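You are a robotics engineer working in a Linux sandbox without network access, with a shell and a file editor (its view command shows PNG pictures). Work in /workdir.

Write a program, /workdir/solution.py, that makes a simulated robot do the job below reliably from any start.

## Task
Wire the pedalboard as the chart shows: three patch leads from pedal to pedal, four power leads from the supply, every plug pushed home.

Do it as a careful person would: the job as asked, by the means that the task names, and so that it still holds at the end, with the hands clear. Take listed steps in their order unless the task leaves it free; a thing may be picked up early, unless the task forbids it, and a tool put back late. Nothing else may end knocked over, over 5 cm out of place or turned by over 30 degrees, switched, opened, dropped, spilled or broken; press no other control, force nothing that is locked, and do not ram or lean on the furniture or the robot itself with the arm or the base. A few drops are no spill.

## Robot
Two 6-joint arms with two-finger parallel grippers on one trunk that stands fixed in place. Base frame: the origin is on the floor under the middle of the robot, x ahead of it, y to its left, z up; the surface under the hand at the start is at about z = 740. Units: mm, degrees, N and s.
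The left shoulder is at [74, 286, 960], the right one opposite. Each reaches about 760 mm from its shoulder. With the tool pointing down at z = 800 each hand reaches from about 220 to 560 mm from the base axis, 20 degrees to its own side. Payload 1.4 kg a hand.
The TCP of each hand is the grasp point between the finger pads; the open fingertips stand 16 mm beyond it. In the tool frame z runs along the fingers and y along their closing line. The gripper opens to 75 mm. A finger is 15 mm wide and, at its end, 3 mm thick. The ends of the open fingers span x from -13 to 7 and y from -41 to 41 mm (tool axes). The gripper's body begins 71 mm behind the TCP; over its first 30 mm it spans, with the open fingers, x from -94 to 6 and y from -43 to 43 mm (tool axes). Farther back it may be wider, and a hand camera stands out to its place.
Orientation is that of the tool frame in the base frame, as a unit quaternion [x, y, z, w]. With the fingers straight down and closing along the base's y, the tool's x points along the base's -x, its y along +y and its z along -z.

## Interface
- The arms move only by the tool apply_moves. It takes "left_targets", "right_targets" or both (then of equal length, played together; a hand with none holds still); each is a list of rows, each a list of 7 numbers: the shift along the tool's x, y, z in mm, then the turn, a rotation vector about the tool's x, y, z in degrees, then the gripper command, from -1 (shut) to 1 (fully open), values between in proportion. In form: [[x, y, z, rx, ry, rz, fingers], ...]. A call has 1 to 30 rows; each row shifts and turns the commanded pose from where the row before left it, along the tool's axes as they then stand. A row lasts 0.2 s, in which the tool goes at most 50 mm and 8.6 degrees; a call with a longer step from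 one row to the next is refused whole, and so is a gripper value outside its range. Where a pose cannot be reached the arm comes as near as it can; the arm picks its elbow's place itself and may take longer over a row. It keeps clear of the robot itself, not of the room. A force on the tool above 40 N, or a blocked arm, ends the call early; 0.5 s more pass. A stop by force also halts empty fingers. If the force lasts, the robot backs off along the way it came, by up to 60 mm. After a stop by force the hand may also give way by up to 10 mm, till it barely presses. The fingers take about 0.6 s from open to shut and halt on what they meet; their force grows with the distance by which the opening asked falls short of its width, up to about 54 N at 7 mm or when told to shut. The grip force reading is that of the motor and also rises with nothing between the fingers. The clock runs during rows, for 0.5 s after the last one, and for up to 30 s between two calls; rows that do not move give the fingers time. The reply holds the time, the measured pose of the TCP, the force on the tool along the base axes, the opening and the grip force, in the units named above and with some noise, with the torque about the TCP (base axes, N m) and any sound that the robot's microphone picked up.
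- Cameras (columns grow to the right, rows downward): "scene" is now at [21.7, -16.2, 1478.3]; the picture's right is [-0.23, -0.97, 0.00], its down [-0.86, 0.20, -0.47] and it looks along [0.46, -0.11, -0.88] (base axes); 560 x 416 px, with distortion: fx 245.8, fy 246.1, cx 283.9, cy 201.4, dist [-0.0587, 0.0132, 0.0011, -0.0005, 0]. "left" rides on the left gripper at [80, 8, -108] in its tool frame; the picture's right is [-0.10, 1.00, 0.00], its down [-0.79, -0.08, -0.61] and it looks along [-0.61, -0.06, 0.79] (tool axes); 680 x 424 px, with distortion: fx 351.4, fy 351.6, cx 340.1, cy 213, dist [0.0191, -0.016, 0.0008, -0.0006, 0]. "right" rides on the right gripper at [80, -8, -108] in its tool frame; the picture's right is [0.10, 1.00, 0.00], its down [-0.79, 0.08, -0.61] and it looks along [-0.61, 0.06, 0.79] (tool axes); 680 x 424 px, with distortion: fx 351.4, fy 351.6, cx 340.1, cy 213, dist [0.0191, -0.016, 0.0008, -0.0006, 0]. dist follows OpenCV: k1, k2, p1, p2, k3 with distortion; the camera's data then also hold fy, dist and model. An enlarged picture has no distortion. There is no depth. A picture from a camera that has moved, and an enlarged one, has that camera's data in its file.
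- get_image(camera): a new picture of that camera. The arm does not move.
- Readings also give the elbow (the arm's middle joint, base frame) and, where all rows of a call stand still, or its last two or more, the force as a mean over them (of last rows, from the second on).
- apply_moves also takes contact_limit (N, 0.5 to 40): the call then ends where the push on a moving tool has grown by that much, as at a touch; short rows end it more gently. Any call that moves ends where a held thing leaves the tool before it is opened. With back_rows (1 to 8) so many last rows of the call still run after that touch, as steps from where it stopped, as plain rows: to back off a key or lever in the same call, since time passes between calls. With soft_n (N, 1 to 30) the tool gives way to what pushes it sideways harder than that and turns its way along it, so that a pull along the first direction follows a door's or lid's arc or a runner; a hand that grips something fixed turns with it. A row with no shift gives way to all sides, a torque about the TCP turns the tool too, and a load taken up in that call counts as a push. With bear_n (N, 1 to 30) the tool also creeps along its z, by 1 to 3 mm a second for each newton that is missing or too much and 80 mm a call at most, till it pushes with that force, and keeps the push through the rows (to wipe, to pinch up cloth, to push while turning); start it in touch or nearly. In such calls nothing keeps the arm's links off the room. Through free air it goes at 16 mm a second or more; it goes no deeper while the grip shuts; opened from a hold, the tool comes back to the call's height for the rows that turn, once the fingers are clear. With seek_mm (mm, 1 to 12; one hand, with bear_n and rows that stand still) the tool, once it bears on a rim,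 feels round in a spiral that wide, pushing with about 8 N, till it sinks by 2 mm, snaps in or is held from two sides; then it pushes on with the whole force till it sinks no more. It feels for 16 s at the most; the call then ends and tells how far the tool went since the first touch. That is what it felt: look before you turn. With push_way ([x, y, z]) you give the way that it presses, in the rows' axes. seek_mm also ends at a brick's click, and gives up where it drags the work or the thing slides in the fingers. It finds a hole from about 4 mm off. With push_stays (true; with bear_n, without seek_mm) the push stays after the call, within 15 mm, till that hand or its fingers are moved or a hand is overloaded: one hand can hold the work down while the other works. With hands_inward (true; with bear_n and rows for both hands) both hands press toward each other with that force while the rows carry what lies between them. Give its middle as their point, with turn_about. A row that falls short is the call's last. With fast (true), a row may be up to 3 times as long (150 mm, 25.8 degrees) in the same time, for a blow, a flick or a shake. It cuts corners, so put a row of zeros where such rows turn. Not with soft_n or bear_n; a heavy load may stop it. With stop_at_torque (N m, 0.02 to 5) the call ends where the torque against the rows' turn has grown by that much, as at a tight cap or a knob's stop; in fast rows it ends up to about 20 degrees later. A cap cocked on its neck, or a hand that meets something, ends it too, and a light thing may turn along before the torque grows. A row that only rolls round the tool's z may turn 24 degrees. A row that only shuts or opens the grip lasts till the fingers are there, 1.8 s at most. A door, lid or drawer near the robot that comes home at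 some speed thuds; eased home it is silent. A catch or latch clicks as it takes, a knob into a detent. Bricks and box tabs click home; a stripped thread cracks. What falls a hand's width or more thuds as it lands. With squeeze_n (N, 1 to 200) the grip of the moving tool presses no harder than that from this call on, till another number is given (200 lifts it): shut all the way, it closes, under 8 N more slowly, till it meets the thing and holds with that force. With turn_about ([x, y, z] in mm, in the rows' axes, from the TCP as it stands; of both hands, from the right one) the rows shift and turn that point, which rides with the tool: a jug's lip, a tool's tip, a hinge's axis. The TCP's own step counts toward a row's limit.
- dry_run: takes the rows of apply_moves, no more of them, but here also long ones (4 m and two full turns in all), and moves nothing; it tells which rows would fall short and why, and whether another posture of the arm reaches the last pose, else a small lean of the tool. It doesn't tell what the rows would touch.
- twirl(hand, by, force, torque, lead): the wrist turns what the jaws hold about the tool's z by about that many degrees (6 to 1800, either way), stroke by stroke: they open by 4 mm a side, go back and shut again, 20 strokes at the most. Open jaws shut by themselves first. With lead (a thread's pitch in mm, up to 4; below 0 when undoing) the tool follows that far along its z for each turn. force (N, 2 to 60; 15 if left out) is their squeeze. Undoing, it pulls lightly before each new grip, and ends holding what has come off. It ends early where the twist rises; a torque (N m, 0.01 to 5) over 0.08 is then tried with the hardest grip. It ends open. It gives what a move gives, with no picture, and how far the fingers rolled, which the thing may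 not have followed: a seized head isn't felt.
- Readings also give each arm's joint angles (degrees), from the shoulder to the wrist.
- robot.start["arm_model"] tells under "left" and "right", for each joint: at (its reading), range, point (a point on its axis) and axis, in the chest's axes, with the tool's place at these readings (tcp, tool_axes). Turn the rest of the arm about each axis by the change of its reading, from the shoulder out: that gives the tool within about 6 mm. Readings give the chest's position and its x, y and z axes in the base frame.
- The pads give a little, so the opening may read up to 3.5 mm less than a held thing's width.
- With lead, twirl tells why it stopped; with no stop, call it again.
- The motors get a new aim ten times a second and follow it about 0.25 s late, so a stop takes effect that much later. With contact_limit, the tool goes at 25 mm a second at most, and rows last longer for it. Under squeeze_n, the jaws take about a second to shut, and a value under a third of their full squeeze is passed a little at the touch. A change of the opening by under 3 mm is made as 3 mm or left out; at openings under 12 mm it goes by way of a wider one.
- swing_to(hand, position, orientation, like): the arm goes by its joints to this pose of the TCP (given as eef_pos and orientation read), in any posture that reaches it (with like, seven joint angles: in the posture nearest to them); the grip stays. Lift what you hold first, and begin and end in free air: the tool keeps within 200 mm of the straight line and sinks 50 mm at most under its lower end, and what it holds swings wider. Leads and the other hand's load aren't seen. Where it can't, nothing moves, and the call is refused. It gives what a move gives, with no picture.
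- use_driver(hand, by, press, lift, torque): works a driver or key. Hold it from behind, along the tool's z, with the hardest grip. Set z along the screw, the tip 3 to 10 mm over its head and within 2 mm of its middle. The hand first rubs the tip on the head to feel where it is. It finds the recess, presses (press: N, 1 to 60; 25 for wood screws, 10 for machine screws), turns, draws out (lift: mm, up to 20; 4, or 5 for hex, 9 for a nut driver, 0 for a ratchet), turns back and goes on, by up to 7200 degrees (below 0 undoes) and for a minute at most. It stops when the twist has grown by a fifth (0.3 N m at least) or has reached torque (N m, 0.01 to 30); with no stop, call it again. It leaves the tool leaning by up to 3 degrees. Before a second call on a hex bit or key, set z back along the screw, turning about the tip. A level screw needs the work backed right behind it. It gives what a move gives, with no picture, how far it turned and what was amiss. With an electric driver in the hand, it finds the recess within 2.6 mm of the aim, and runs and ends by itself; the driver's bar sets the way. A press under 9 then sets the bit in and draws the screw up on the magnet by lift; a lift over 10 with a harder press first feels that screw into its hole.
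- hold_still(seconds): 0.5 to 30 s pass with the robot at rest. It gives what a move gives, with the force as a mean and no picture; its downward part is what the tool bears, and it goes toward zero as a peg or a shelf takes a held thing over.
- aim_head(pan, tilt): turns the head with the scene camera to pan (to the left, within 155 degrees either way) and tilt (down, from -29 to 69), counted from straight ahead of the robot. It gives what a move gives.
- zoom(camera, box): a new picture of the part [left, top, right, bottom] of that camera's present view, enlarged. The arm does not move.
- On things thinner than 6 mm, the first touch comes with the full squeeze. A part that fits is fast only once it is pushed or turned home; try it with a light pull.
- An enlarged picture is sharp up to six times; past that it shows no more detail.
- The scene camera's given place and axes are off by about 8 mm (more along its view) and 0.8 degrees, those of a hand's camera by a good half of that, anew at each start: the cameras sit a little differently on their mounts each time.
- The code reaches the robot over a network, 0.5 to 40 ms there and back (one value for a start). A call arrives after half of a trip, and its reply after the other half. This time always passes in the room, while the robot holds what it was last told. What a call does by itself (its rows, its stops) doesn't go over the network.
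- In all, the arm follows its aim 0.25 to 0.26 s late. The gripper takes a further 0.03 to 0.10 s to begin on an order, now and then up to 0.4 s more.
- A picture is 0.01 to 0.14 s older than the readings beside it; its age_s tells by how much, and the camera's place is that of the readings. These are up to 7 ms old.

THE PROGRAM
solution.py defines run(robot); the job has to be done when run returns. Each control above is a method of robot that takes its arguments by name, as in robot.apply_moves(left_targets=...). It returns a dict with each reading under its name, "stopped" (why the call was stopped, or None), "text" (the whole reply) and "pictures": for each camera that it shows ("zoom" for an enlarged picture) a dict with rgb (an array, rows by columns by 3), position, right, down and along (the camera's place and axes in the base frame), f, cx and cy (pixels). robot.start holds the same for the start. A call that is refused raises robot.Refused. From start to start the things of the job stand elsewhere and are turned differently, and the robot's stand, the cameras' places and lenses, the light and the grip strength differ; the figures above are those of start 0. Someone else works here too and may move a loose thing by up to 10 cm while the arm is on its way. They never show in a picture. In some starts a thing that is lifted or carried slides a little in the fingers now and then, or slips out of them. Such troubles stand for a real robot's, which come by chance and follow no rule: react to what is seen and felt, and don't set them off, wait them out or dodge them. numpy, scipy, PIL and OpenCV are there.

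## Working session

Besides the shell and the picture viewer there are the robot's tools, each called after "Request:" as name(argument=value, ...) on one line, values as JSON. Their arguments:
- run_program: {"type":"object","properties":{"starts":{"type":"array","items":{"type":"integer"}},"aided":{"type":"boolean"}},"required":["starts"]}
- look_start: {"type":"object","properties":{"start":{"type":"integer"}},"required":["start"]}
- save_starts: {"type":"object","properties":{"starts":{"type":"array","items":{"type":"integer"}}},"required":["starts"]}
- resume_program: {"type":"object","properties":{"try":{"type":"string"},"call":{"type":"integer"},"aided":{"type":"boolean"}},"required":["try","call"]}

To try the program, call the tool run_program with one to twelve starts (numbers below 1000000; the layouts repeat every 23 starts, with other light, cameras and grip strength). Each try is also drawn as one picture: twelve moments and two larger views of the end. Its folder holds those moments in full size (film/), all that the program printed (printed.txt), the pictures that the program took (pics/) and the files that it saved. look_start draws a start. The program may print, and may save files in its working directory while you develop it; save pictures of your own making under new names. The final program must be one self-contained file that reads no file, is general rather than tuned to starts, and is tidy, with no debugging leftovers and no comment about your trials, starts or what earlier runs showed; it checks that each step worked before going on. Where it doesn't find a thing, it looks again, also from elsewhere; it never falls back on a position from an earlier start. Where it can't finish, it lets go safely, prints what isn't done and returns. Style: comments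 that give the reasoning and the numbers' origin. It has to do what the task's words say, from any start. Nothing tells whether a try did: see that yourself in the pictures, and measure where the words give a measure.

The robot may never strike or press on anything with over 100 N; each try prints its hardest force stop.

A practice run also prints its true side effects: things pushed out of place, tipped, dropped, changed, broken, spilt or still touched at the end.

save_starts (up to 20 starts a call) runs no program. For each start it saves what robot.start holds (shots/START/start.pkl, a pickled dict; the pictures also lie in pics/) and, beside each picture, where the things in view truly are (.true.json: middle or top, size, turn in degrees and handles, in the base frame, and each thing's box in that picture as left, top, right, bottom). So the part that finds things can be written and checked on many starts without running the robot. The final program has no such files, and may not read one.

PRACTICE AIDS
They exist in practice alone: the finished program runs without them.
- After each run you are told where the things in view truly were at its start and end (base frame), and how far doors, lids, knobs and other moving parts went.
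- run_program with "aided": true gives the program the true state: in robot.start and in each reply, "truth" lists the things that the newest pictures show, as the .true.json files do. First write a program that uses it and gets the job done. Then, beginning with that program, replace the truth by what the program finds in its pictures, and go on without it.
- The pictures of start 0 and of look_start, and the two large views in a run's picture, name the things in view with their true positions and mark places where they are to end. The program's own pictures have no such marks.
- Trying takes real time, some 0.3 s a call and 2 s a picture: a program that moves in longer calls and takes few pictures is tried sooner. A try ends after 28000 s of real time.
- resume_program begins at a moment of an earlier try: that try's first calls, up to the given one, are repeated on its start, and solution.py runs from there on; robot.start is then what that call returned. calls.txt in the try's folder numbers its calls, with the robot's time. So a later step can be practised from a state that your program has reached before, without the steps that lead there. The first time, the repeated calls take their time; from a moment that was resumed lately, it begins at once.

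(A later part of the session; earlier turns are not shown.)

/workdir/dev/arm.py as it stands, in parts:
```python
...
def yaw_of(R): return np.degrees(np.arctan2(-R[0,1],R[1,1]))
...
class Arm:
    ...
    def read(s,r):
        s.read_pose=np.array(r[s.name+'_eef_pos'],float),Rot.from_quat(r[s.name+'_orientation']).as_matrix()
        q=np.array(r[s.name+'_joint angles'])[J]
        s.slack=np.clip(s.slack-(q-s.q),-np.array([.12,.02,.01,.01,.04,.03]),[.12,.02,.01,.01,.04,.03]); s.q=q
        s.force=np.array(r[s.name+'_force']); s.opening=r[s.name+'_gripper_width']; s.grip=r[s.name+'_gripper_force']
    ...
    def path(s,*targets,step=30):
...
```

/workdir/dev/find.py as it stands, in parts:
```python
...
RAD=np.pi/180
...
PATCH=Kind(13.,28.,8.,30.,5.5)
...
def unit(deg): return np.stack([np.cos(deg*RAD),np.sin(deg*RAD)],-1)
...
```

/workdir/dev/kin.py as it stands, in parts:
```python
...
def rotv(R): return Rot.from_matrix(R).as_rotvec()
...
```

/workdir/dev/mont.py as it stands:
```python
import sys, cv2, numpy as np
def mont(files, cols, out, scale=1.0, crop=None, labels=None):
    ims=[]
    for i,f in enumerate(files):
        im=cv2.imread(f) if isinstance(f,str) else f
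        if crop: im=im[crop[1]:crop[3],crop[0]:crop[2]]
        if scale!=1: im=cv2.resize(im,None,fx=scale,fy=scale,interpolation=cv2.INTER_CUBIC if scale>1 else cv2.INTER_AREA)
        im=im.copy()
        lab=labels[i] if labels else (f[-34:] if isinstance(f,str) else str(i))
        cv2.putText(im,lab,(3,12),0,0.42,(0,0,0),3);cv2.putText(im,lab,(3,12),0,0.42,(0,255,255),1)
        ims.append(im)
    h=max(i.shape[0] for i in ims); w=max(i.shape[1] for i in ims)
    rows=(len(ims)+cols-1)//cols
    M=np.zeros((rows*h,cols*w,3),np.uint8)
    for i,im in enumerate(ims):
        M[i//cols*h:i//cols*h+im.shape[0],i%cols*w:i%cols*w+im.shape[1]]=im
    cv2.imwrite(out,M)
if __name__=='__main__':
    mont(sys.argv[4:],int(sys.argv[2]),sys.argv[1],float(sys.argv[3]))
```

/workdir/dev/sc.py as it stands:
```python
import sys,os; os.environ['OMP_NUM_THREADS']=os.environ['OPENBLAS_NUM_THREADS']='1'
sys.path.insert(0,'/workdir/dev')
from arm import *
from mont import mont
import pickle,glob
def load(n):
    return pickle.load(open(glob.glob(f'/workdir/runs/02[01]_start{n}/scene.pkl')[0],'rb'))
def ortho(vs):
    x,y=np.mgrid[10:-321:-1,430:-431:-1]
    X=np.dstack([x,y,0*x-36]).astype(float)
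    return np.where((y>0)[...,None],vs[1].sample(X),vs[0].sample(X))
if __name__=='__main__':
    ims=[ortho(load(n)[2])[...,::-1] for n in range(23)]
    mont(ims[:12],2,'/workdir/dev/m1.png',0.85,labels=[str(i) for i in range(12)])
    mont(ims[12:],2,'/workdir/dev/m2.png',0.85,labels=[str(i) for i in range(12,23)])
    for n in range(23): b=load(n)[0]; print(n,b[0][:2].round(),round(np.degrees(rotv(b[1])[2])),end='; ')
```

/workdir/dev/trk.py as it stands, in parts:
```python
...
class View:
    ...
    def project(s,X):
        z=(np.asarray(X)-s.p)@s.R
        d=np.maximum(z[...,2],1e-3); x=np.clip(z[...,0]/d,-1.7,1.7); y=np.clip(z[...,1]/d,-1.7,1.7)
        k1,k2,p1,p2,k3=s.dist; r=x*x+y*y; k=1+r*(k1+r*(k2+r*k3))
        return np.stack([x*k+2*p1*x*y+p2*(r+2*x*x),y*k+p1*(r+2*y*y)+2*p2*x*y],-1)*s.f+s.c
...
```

View /workdir/dev/m1.png

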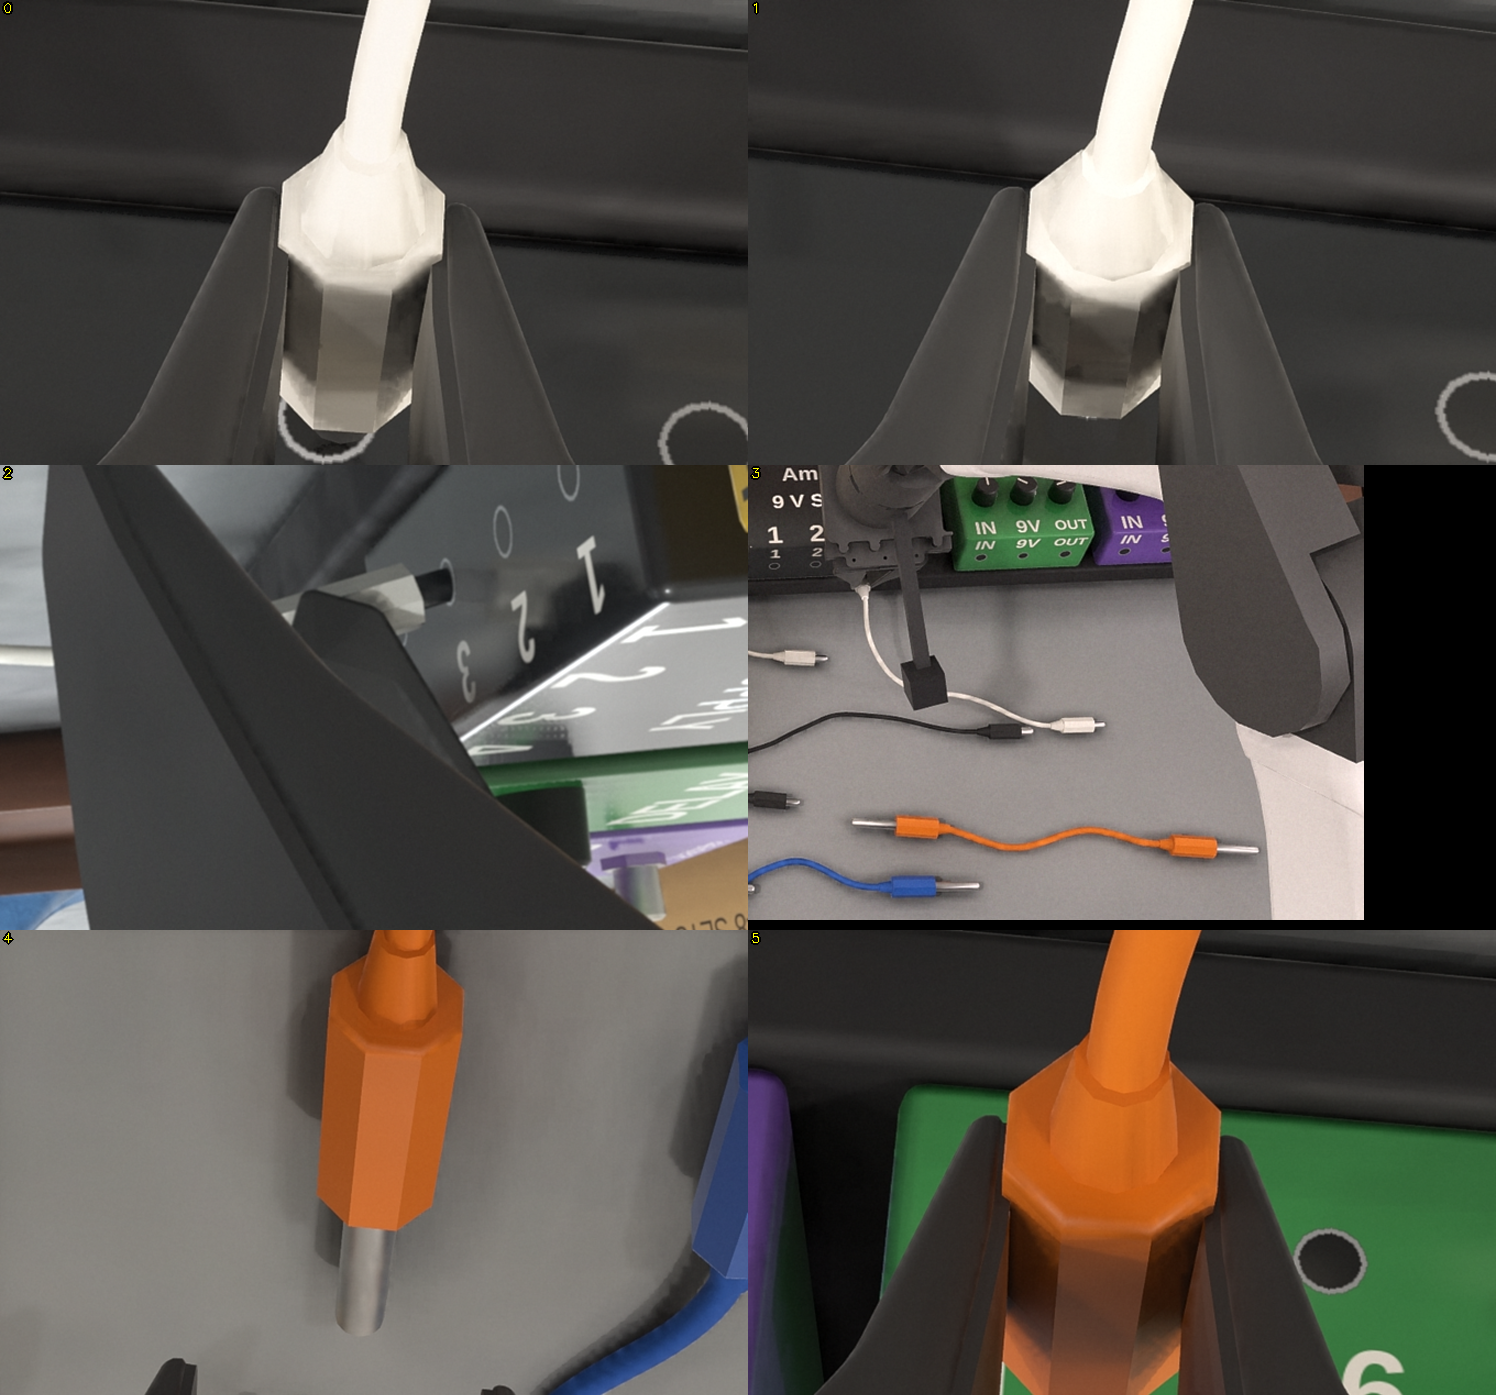

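```bash
cd /workdir && cat > dev/edge.py <<'E'
import numpy as np, cv2
from scipy.spatial.transform import Rotation
from find import *
EX,EY,EZ=np.eye(3)
def rotm(v):
    v=np.asarray(v,float); return Rotation.from_rotvec(v.reshape(-1,3)).as_matrix().reshape(v.shape[:-1]+(3,3))
def pick(im,px):
    flat=np.float32(px).reshape(-1,2); n=len(flat)
    out=cv2.remap(im,np.resize(flat,(-(-n//1000),1000,2)),None,cv2.INTER_LINEAR,borderMode=cv2.BORDER_REPLICATE)
    return out.reshape(-1,*im.shape[2:])[:n].reshape(px.shape[:-1]+im.shape[2:])
def prism(k):
    around=lambda a:np.c_[0*a,unit(a)]
    a=np.arange(8)*45.; corner=around(a+22.5)*k.width/2/np.cos(22.5*RAD); nxt=np.roll(corner,-1,0); half=EX*k.body/2
    face=around(a+45); cap=np.tile(EX,(8,1))
    ends=np.stack([np.r_[corner+half,corner+half,corner-half],np.r_[corner-half,nxt+half,nxt-half]],1)
    return ends,np.stack([np.r_[around(a),cap,-cap],np.r_[face,face,face]],1)
def fit_plug(view,k,p0,R0,spread,turn,seed=0):
    ends,faces=prism(k); rng=np.random.default_rng(seed)
    ray=(p0-view.p)/np.linalg.norm(p0-view.p); side=np.cross(ray,R0[:,0]); side/=np.linalg.norm(side)
    frame=np.array([np.cross(side,ray),side,ray]); scale=view.f[0]/((p0-view.p)@view.R[:,2])
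    sigma=np.r_[spread,np.array(turn)*RAD]
    image=np.log(view.rgb+np.float32(25))
    px=view.project(p0+ends@R0.T); weight=np.minimum(np.linalg.norm(px[:,1]-px[:,0],axis=1)/scale,12)
    t=np.linspace(.12,.88,6)[:,None]
    def pose(u):
        x=u*sigma; return p0+x[:,:3]@frame,R0@rotm(x[:,3:]*[0,1,1])@rotm(x[:,3:]*EX)
    def strength(u,im,gap):
        p,R=pose(u); eye=np.einsum('ni,nij->nj',view.p-p,R)
        seen=(np.einsum('nei,efi->nef',eye[:,None]-ends[:,0],faces)>0).any(-1)
        px=view.project(p[:,None,None]+np.einsum('nij,eaj->neai',R,ends))
        a,d=px[:,:,:1],px[:,:,1:]-px[:,:,:1]; n=d[...,::-1]*[gap,-gap]/(np.linalg.norm(d,axis=-1,keepdims=True)+1e-6)
        at=a+t*d; step=pick(im,at+n)-pick(im,at-n)
        return (np.log1p(np.linalg.norm(step.mean(2),axis=-1)/.03)*seen*usual)@weight/(weight@usual)
    usual=(np.einsum('ei,efi->ef',(view.p-p0)@R0-ends[:,0],faces)>0).any(-1)
    u=np.r_[np.zeros((1,6)),rng.normal(size=(1499,6))]
    for blur in np.geomspace(.5,.08,7):
        im=cv2.GaussianBlur(image,(0,0),max(blur*scale*.7,.6))
        for _ in range(3):
            f=strength(u,im,max(blur*scale,1.2))-.012*(u**2).sum(1)
            top=u[np.argsort(-f)[:40]]
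            a,b,c=rng.integers(40,size=(3,260))
            jitter=np.minimum(blur*.35/np.r_[sigma[:3]*[1,1,.2],sigma[3:]*[5,12,12]],.5)
            u=np.r_[top,top[a]+.5*(top[b]-top[c])+jitter*rng.normal(size=(260,6))]
    best=top[:8].mean(0)[None]; p,R=pose(best)
    return p[0],R[0],strength(best,im,max(blur*scale,1.2))[0]
def draw(view,k,p,R,im=None,col=(0,255,0)):
    ends,faces=prism(k); im=view.rgb[...,::-1].copy() if im is None else im
    seen=(np.einsum('ei,efi->ef',(view.p-p)@R-ends[:,0],faces)>0).any(-1)
    for a,b in view.project(p+ends@R.T)[seen]:
        for t in np.linspace(0,1,max(2,int(np.linalg.norm(a-b)/7))):
            x,y=np.round(a+t*(b-a)).astype(int)
            if 0<=x<im.shape[1] and 0<=y<im.shape[0]: im[y,x]=col
    return im
E
cat > dev/t5.py <<'E'
from sc import *
from edge import *
import time
np.set_printoptions(precision=2,suppress=True)
d=pickle.load(open('/workdir/runs/017_start0/data.pkl','rb')); ims=[]
for name,tag,v,z,(p,R),tr,op in d:
    if tag in('open','in','stage','shut'): continue
    if tag in ('hover','down'): h=yaw_of(R); R0=rotm([0,0,h*RAD]); p0=tr[0]-R0[:,0]*11
    else: R0=R@ori(0,30).T; p0=tr[0]-R0[:,0]*11
    for seed in range(3):
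        rng=np.random.default_rng(seed); t=time.time()
        q,Q,f=fit_plug(z,PATCH,p0+rng.normal(size=3)*1.,R0@rotm(rng.normal(size=3)*.03),(2,2,4),(5,4,4),seed)
        print(tag,q+Q[:,0]*11-tr[0],np.degrees(rotv(R0.T@Q)),round(f,2),round(time.time()-t,2))
    ims.append(draw(z,PATCH,q,Q))
mont(ims,2,'/workdir/dev/m1.png',1)
E
python3 dev/t5.py
```

```text
hover [-0.39  2.39 -0.59] [-0.14  0.05  0.57] 2.43 0.19
hover [-0.24  2.41 -0.66] [-1.09  0.2   0.27] 2.46 0.19
hover [-0.24  2.55 -0.73] [-1.18 -0.03  0.35] 2.47 0.18
down [-0.72  0.58  0.34] [0.1  0.71 0.13] 2.06 0.19
down [-0.71  0.59  0.34] [0.13 0.71 0.08] 2.07 0.19
down [-0.69  0.51  0.37] [-0.09  0.76  0.03] 2.06 0.19
lift [-0.08  1.1  -0.29] [ 0.41  0.53 -0.09] 2.12 0.2
lift [-0.07  0.99 -0.24] [ 0.31  0.53 -0.11] 2.11 0.2
lift [-0.1   0.86 -0.13] [ 0.27  0.46 -0.07] 2.11 0.21
pre [ 0.91 -0.9  -3.66] [ 0.16  9.77 -0.05] 2.05 0.2
pre [ 0.73 -0.89 -3.55] [ 0.12  9.69 -0.01] 2.04 0.19
pre [ 0.86 -0.89 -3.59] [ 0.26  9.71 -0.05] 2.05 0.2
home [ 1.25  1.1  -0.24] [-1.52  4.13 -1.17] 2.18 0.2
home [ 2.15  2.   -3.06] [0.41 9.12 0.79] 1.97 0.18
home [-0.37  1.8  -2.23] [ 0.33 11.18  0.76] 2.08 0.2
off [ 0.95  1.05 -0.05] [0.14 2.79 0.19] 2.46 0.18
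off [0.93 1.07 0.01] [0.23 2.68 0.22] 2.47 0.18
off [0.85 1.06 0.04] [0.19 2.76 0.2 ] 2.47 0.18
```

View /workdir/dev/m1.png

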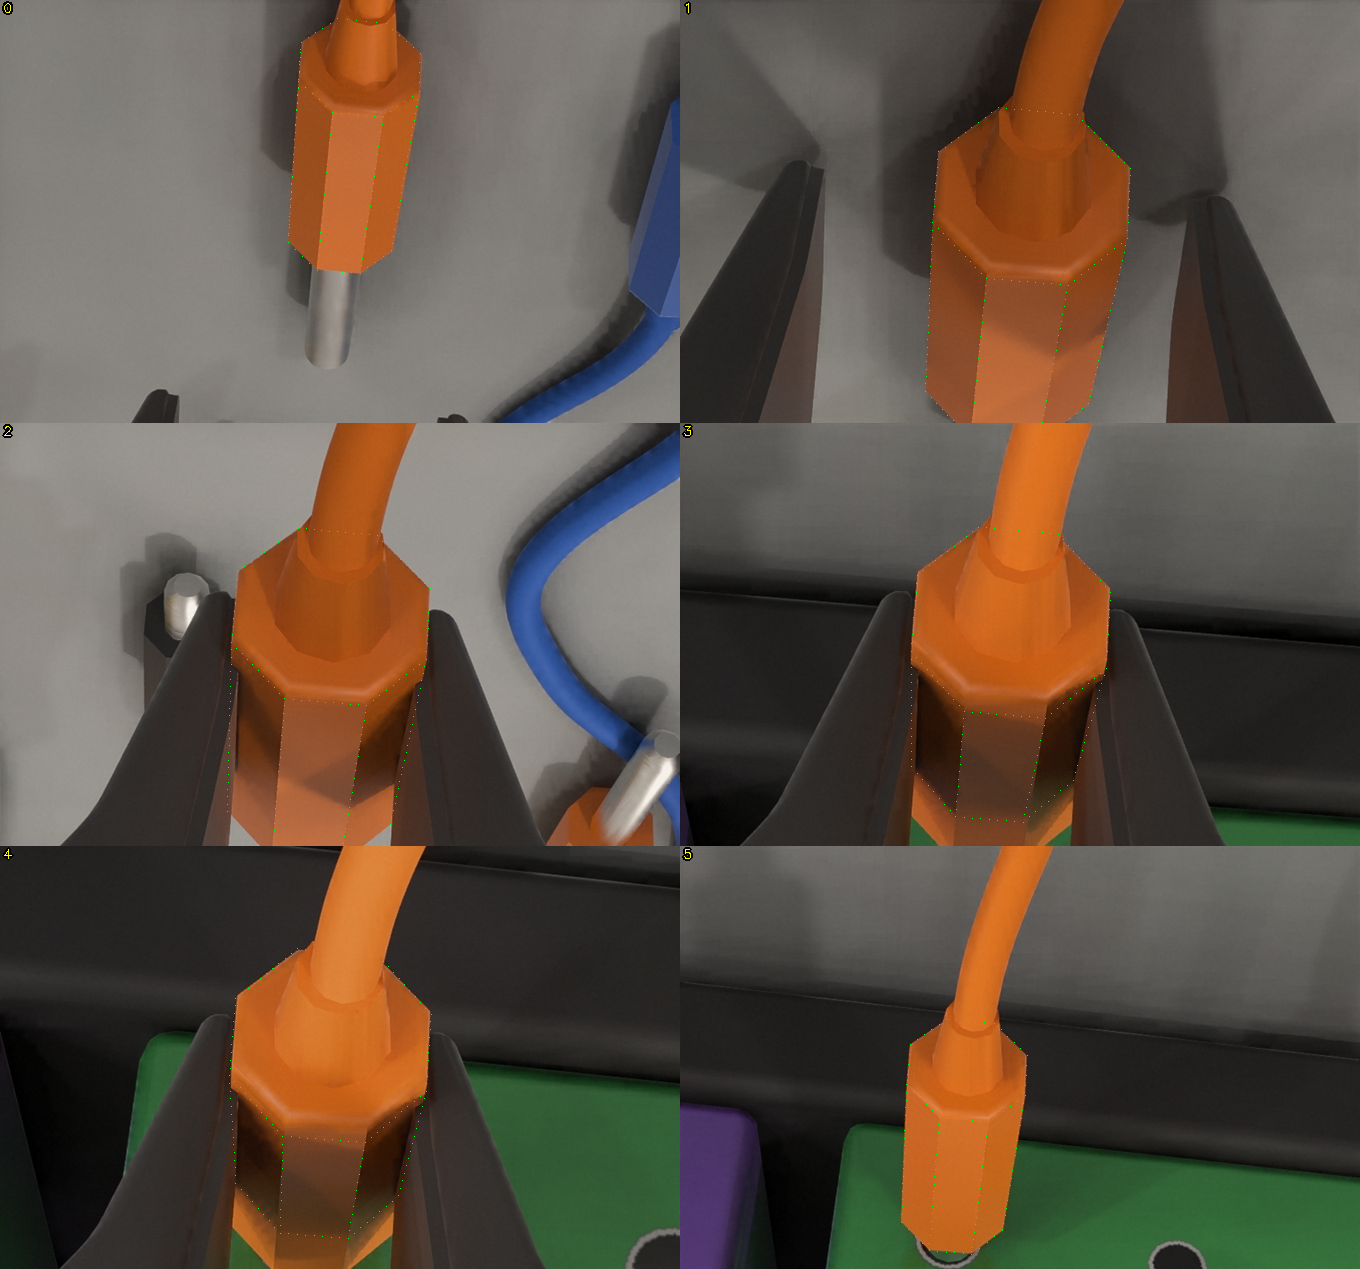

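```bash
cd /workdir && python3 - <<'E'
s=open('dev/edge.py').read()
a=s.index('def fit_plug'); b=s.index('def draw')
new='''def fit_plug(view,k,p0,R0,spread,turn,seed=0):
    ends,faces=prism(k); rng=np.random.default_rng(seed)
    ray=(p0-view.p)/np.linalg.norm(p0-view.p); side=np.cross(ray,R0[:,0]); side/=np.linalg.norm(side)
    frame=np.array([np.cross(side,ray),side,ray]); scale=view.f[0]/((p0-view.p)@view.R[:,2])
    sigma=np.r_[spread,np.array(turn)*RAD]
    image=cv2.GaussianBlur(np.log(view.rgb+np.float32(25)),(0,0),max(.04*scale,.6))
    def pose(u):
        x=u*sigma; return p0+x[:,:3]@frame,R0@rotm(x[:,3:]*[0,1,1])@rotm(x[:,3:]*EX)
    best=np.zeros((1,6)); N=90; cell=.1
    for wide in (1.,.25):
        p,R=(a[0] for a in pose(best))
        seen=(np.einsum('ei,efi->ef',(view.p-p)@R-ends[:,0],faces)>0).any(-1)
        parts=np.array([(a+(b-a)*i/n,a+(b-a)*(i+1)/n) for a,b in ends[seen] for n in [3 if a[0]!=b[0] else 1] for i in range(n)])
        px=view.project(p+parts@R.T); mid=px.mean(1); d=px[:,1]-px[:,0]; length=np.linalg.norm(d,axis=1)/scale
        d/=np.linalg.norm(d,axis=1,keepdims=True); axes=np.stack([d[:,::-1]*[1,-1],d],1)
        grid=np.mgrid[-N:N+1,-N:N+1].transpose(1,2,0)*cell*scale
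        maps=[]
        for m,ax,l in zip(mid,axes,length):
            strip=cv2.blur(pick(image,m+grid@ax),(2*int(.4*l/cell)+1,1))
            step=cv2.filter2D(strip,-1,np.float32([[.25],[.25],[0],[-.75],[-.75],[0],[.75],[.75],[0],[-.25],[-.25]]))
            maps.append(np.log1p(np.linalg.norm(step,axis=-1)/.03))
        maps=np.concatenate(maps); weight=length*np.where(parts[:,0,0]!=parts[:,1,0],.6,1); weight/=weight.sum()
        def strength(u,maps):
            p,R=pose(u); off=view.project(p[:,None]+parts.mean(1)@R.transpose(0,2,1))-mid
            ij=np.clip(np.einsum('sab,nsb->nsa',axes,off)/(cell*scale),-N,N)+N
            ij[...,0]+=np.arange(len(parts))*(2*N+1)
            return pick(maps,ij[...,::-1])@weight
        u=best+wide*np.r_[np.zeros((1,6)),rng.normal(size=(int(12000*wide),6))]
        for reach in (6,4,3,2,1,0)[0 if wide==1 else 2:]:
            near=cv2.GaussianBlur(cv2.dilate(maps,np.ones((2*reach+1,1))),(1,0),0,sigmaY=.5+reach/2) if reach else maps
            for _ in range(3):
                top=u[np.argsort(.012*(u**2).sum(1)-strength(u,near))[:30+30*reach]]
                a,b,c=rng.integers(len(top),size=(3,500+300*reach))
                jitter=np.minimum(.03*(1+reach)/np.r_[sigma[:3]*[1,1,.2],sigma[3:]*[5,12,12]],.5)
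                u=np.r_[top,top[a]+rng.uniform(0,.6,(len(a),1))*(top[b]-top[c])+jitter*rng.normal(size=(len(a),6))]
        best=top[:5].mean(0)[None]
    p,R=pose(best)
    return p[0],R[0],strength(best,maps)[0]
'''
open('dev/edge.py','w').write(s[:a]+new+s[b:])
E
python3 dev/t5.py
```

```text
hover [-0.46  0.93  0.33] [-0.8   0.52  0.49] 2.2 0.31
hover [-0.42  1.33  0.13] [-0.77 -0.34  0.42] 2.2 0.34
hover [-0.36  1.6  -0.07] [-0.95 -0.42  0.41] 2.2 0.33
down [-0.68  0.94  0.23] [ 0.03 -0.63  0.06] 2.05 0.3
down [-0.69  0.88  0.24] [-0.03 -0.78  0.11] 2.11 0.3
down [-0.67  0.74  0.26] [-0.21 -0.68  0.03] 2.11 0.3
lift [ 0.23  4.31 -1.64] [-1.35 -1.49 -0.07] 2.14 0.31
lift [ 0.2   4.27 -1.65] [-1.23 -1.41  0.02] 2.1 0.31
lift [ 0.27  4.31 -1.66] [-1.36 -1.49 -0.14] 2.12 0.3
pre [ 2.45 -0.92 -0.65] [-0.23 -0.05 -0.05] 2.15 0.28
pre [ 2.78 -0.91 -0.79] [-0.36 -0.3   0.06] 2.2 0.26
pre [ 2.42 -0.92 -0.66] [-0.4  -0.01  0.  ] 2.15 0.27
home [1.87 1.64 0.03] [-0.36  2.36 -0.06] 2.34 0.28
home [ 2.07  1.64 -0.04] [-0.57  2.23 -0.1 ] 2.35 0.29
home [1.35 1.63 0.25] [-0.18  2.69 -0.14] 2.36 0.27
off [ 1.05  1.04 -0.08] [0.12 2.6  0.17] 2.34 0.29
off [ 1.04  1.05 -0.07] [0.1  2.61 0.2 ] 2.34 0.28
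off [0.98 1.02 0.01] [-0.23  2.55  0.13] 2.33 0.29
```

```bash
cd /workdir && python3 - <<'E'
import pickle,numpy as np
s=pickle.load(open('shots/0/start.pkl','rb'))
m=s['arm_model']['right']
for k in m: print(k,np.round(m[k],2).tolist())
print(s['text'][-600:])
E
grep -h -i "dry\|fall short\|would" runs/*/printed.txt | head -5 | cut -c1-400; grep -h "stop:" runs/*/printed.txt | sort | uniq -c | sort -rn | head -5 | cut -c1-300; grep -h -A1 "^\[" runs/009_start0/printed.txt | head -8 | cut -c1-300
```

```text
at [9.68, 4.42, 0.0, 99.7, 75.67, 89.77, 9.68]
range [[-148.0, 173.0], [-88.0, 118.0], [0.0, 0.0], [2.0, 175.0], [-88.0, 88.0], [2.0, 178.0], [-118.0, 118.0]]
point [[60.0, -300.0, -40.9], [79.7, -296.6, 0.0], [79.7, -296.6, 0.0], [99.8, -293.2, 263.2], [348.4, -250.8, 261.6], [387.6, -244.1, 187.8], [348.8, -250.6, 152.3]]
axis [[0.0, 0.0, 1.0], [-0.17, 0.99, 0.0], [0.0, 0.0, 0.0], [-0.17, 0.99, 0.0], [-0.17, 0.99, 0.0], [-0.99, -0.17, -0.0], [0.0, 0.0, -1.0]]
      3  stop: stopped in row 3 (right hand): the arm was blocked; the commanded pose is now the measured one
      2  stop: stopped in row 10 (right hand): the arm was blocked; the commanded pose is now the measured one
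[ 0.95  0.77 -0.04 -0.05  2.74 -0.93 -2.78  5.9  -0.27 -0.5  -0.19 -0.05 -6.36 14.84  7.41 -0.06 -0.8  -0.    0.31  0.73] [0.72 0.43 0.43 0.37 0.13 0.45 1.49 0.5  3.01 0.13 0.12 0.4  2.9  5.69 5.06 0.15 0.34 0.73 0.13 0.36]
 look left 38 inn [-7.7 12.5 -6.2] [ 0.02 -2.4  -4.28] res [-0.1  0.  -0. ] [-0.   -0.02 -0.  ]
--
[  0.21   0.64  -0.12  -3.27   0.59  -4.73  -0.39  -1.56   3.13  -0.12  -0.09   0.09 -17.01  11.39   5.47  -0.09  -0.61   0.52   0.33   0.71] [0.68 0.39 0.37 0.28 0.17 0.46 1.29 0.62 3.12 0.15 0.11 0.4  5.1  5.09 4.96 0.22 0.29 0.68 0.14 0.37]
CHECKPOINT cal 23Traceback (most recent call last):
  File "<stdin>", line 4, in <module>
    return _wrapfunc(a, 'round', decimals=decimals, out=out)
    return _wrapit(obj, method, *args, **kwds)
    result = getattr(arr, method)(*args, **kwds)
numpy._core._exceptions._UFuncOutputCastingError: Cannot cast ufunc 'multiply' output from dtype('float64') to dtype('bool') with casting rule 'same_kind'
```

```bash
cd /workdir && python3 - <<'E'
import sys; sys.path.insert(0,'dev')
from sc import *
ims=[]
for n in (0,2,5):
    s=pickle.load(open(f'shots/{n}/start.pkl','rb'))
    for h in('left','right'):
        v=View(s['pictures'][h]); p=np.array(s[h+'_eef_pos']); R=Rot.from_quat(s[h+'_orientation']).as_matrix()
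        px=v.project(np.array([p+R@[5,y,16] for y in(-39,39)])); print(n,h,px.round(1).tolist(),(R.T@(v.p-p)).round(1))
        for u,w in px.round().astype(int):
            im=cv2.resize(v.rgb[w-30:w+40,u-30:u+30,::-1],None,fx=5,fy=5,interpolation=cv2.INTER_CUBIC); cv2.circle(im,(152,152),3,(0,255,0)); ims.append(im)
mont(ims,4,'dev/m1.png',1)
E
```

```text
0 left [[245.6, 182.3], [435.1, 166.5]] [  80.6    7.7 -107.5]
0 right [[242.6, 162.9], [432.7, 179.0]] [  79.2   -7.1 -108.2]
2 left [[243.1, 180.7], [433.2, 164.4]] [  79.4    8.7 -107.6]
2 right [[247.9, 163.6], [437.6, 179.4]] [  79.1   -8.8 -108.3]
5 left [[244.1, 179.8], [434.7, 163.8]] [  79.2    7.9 -107.4]
5 right [[246.9, 164.1], [436.1, 180.0]] [  79.7   -8.6 -108.4]
```

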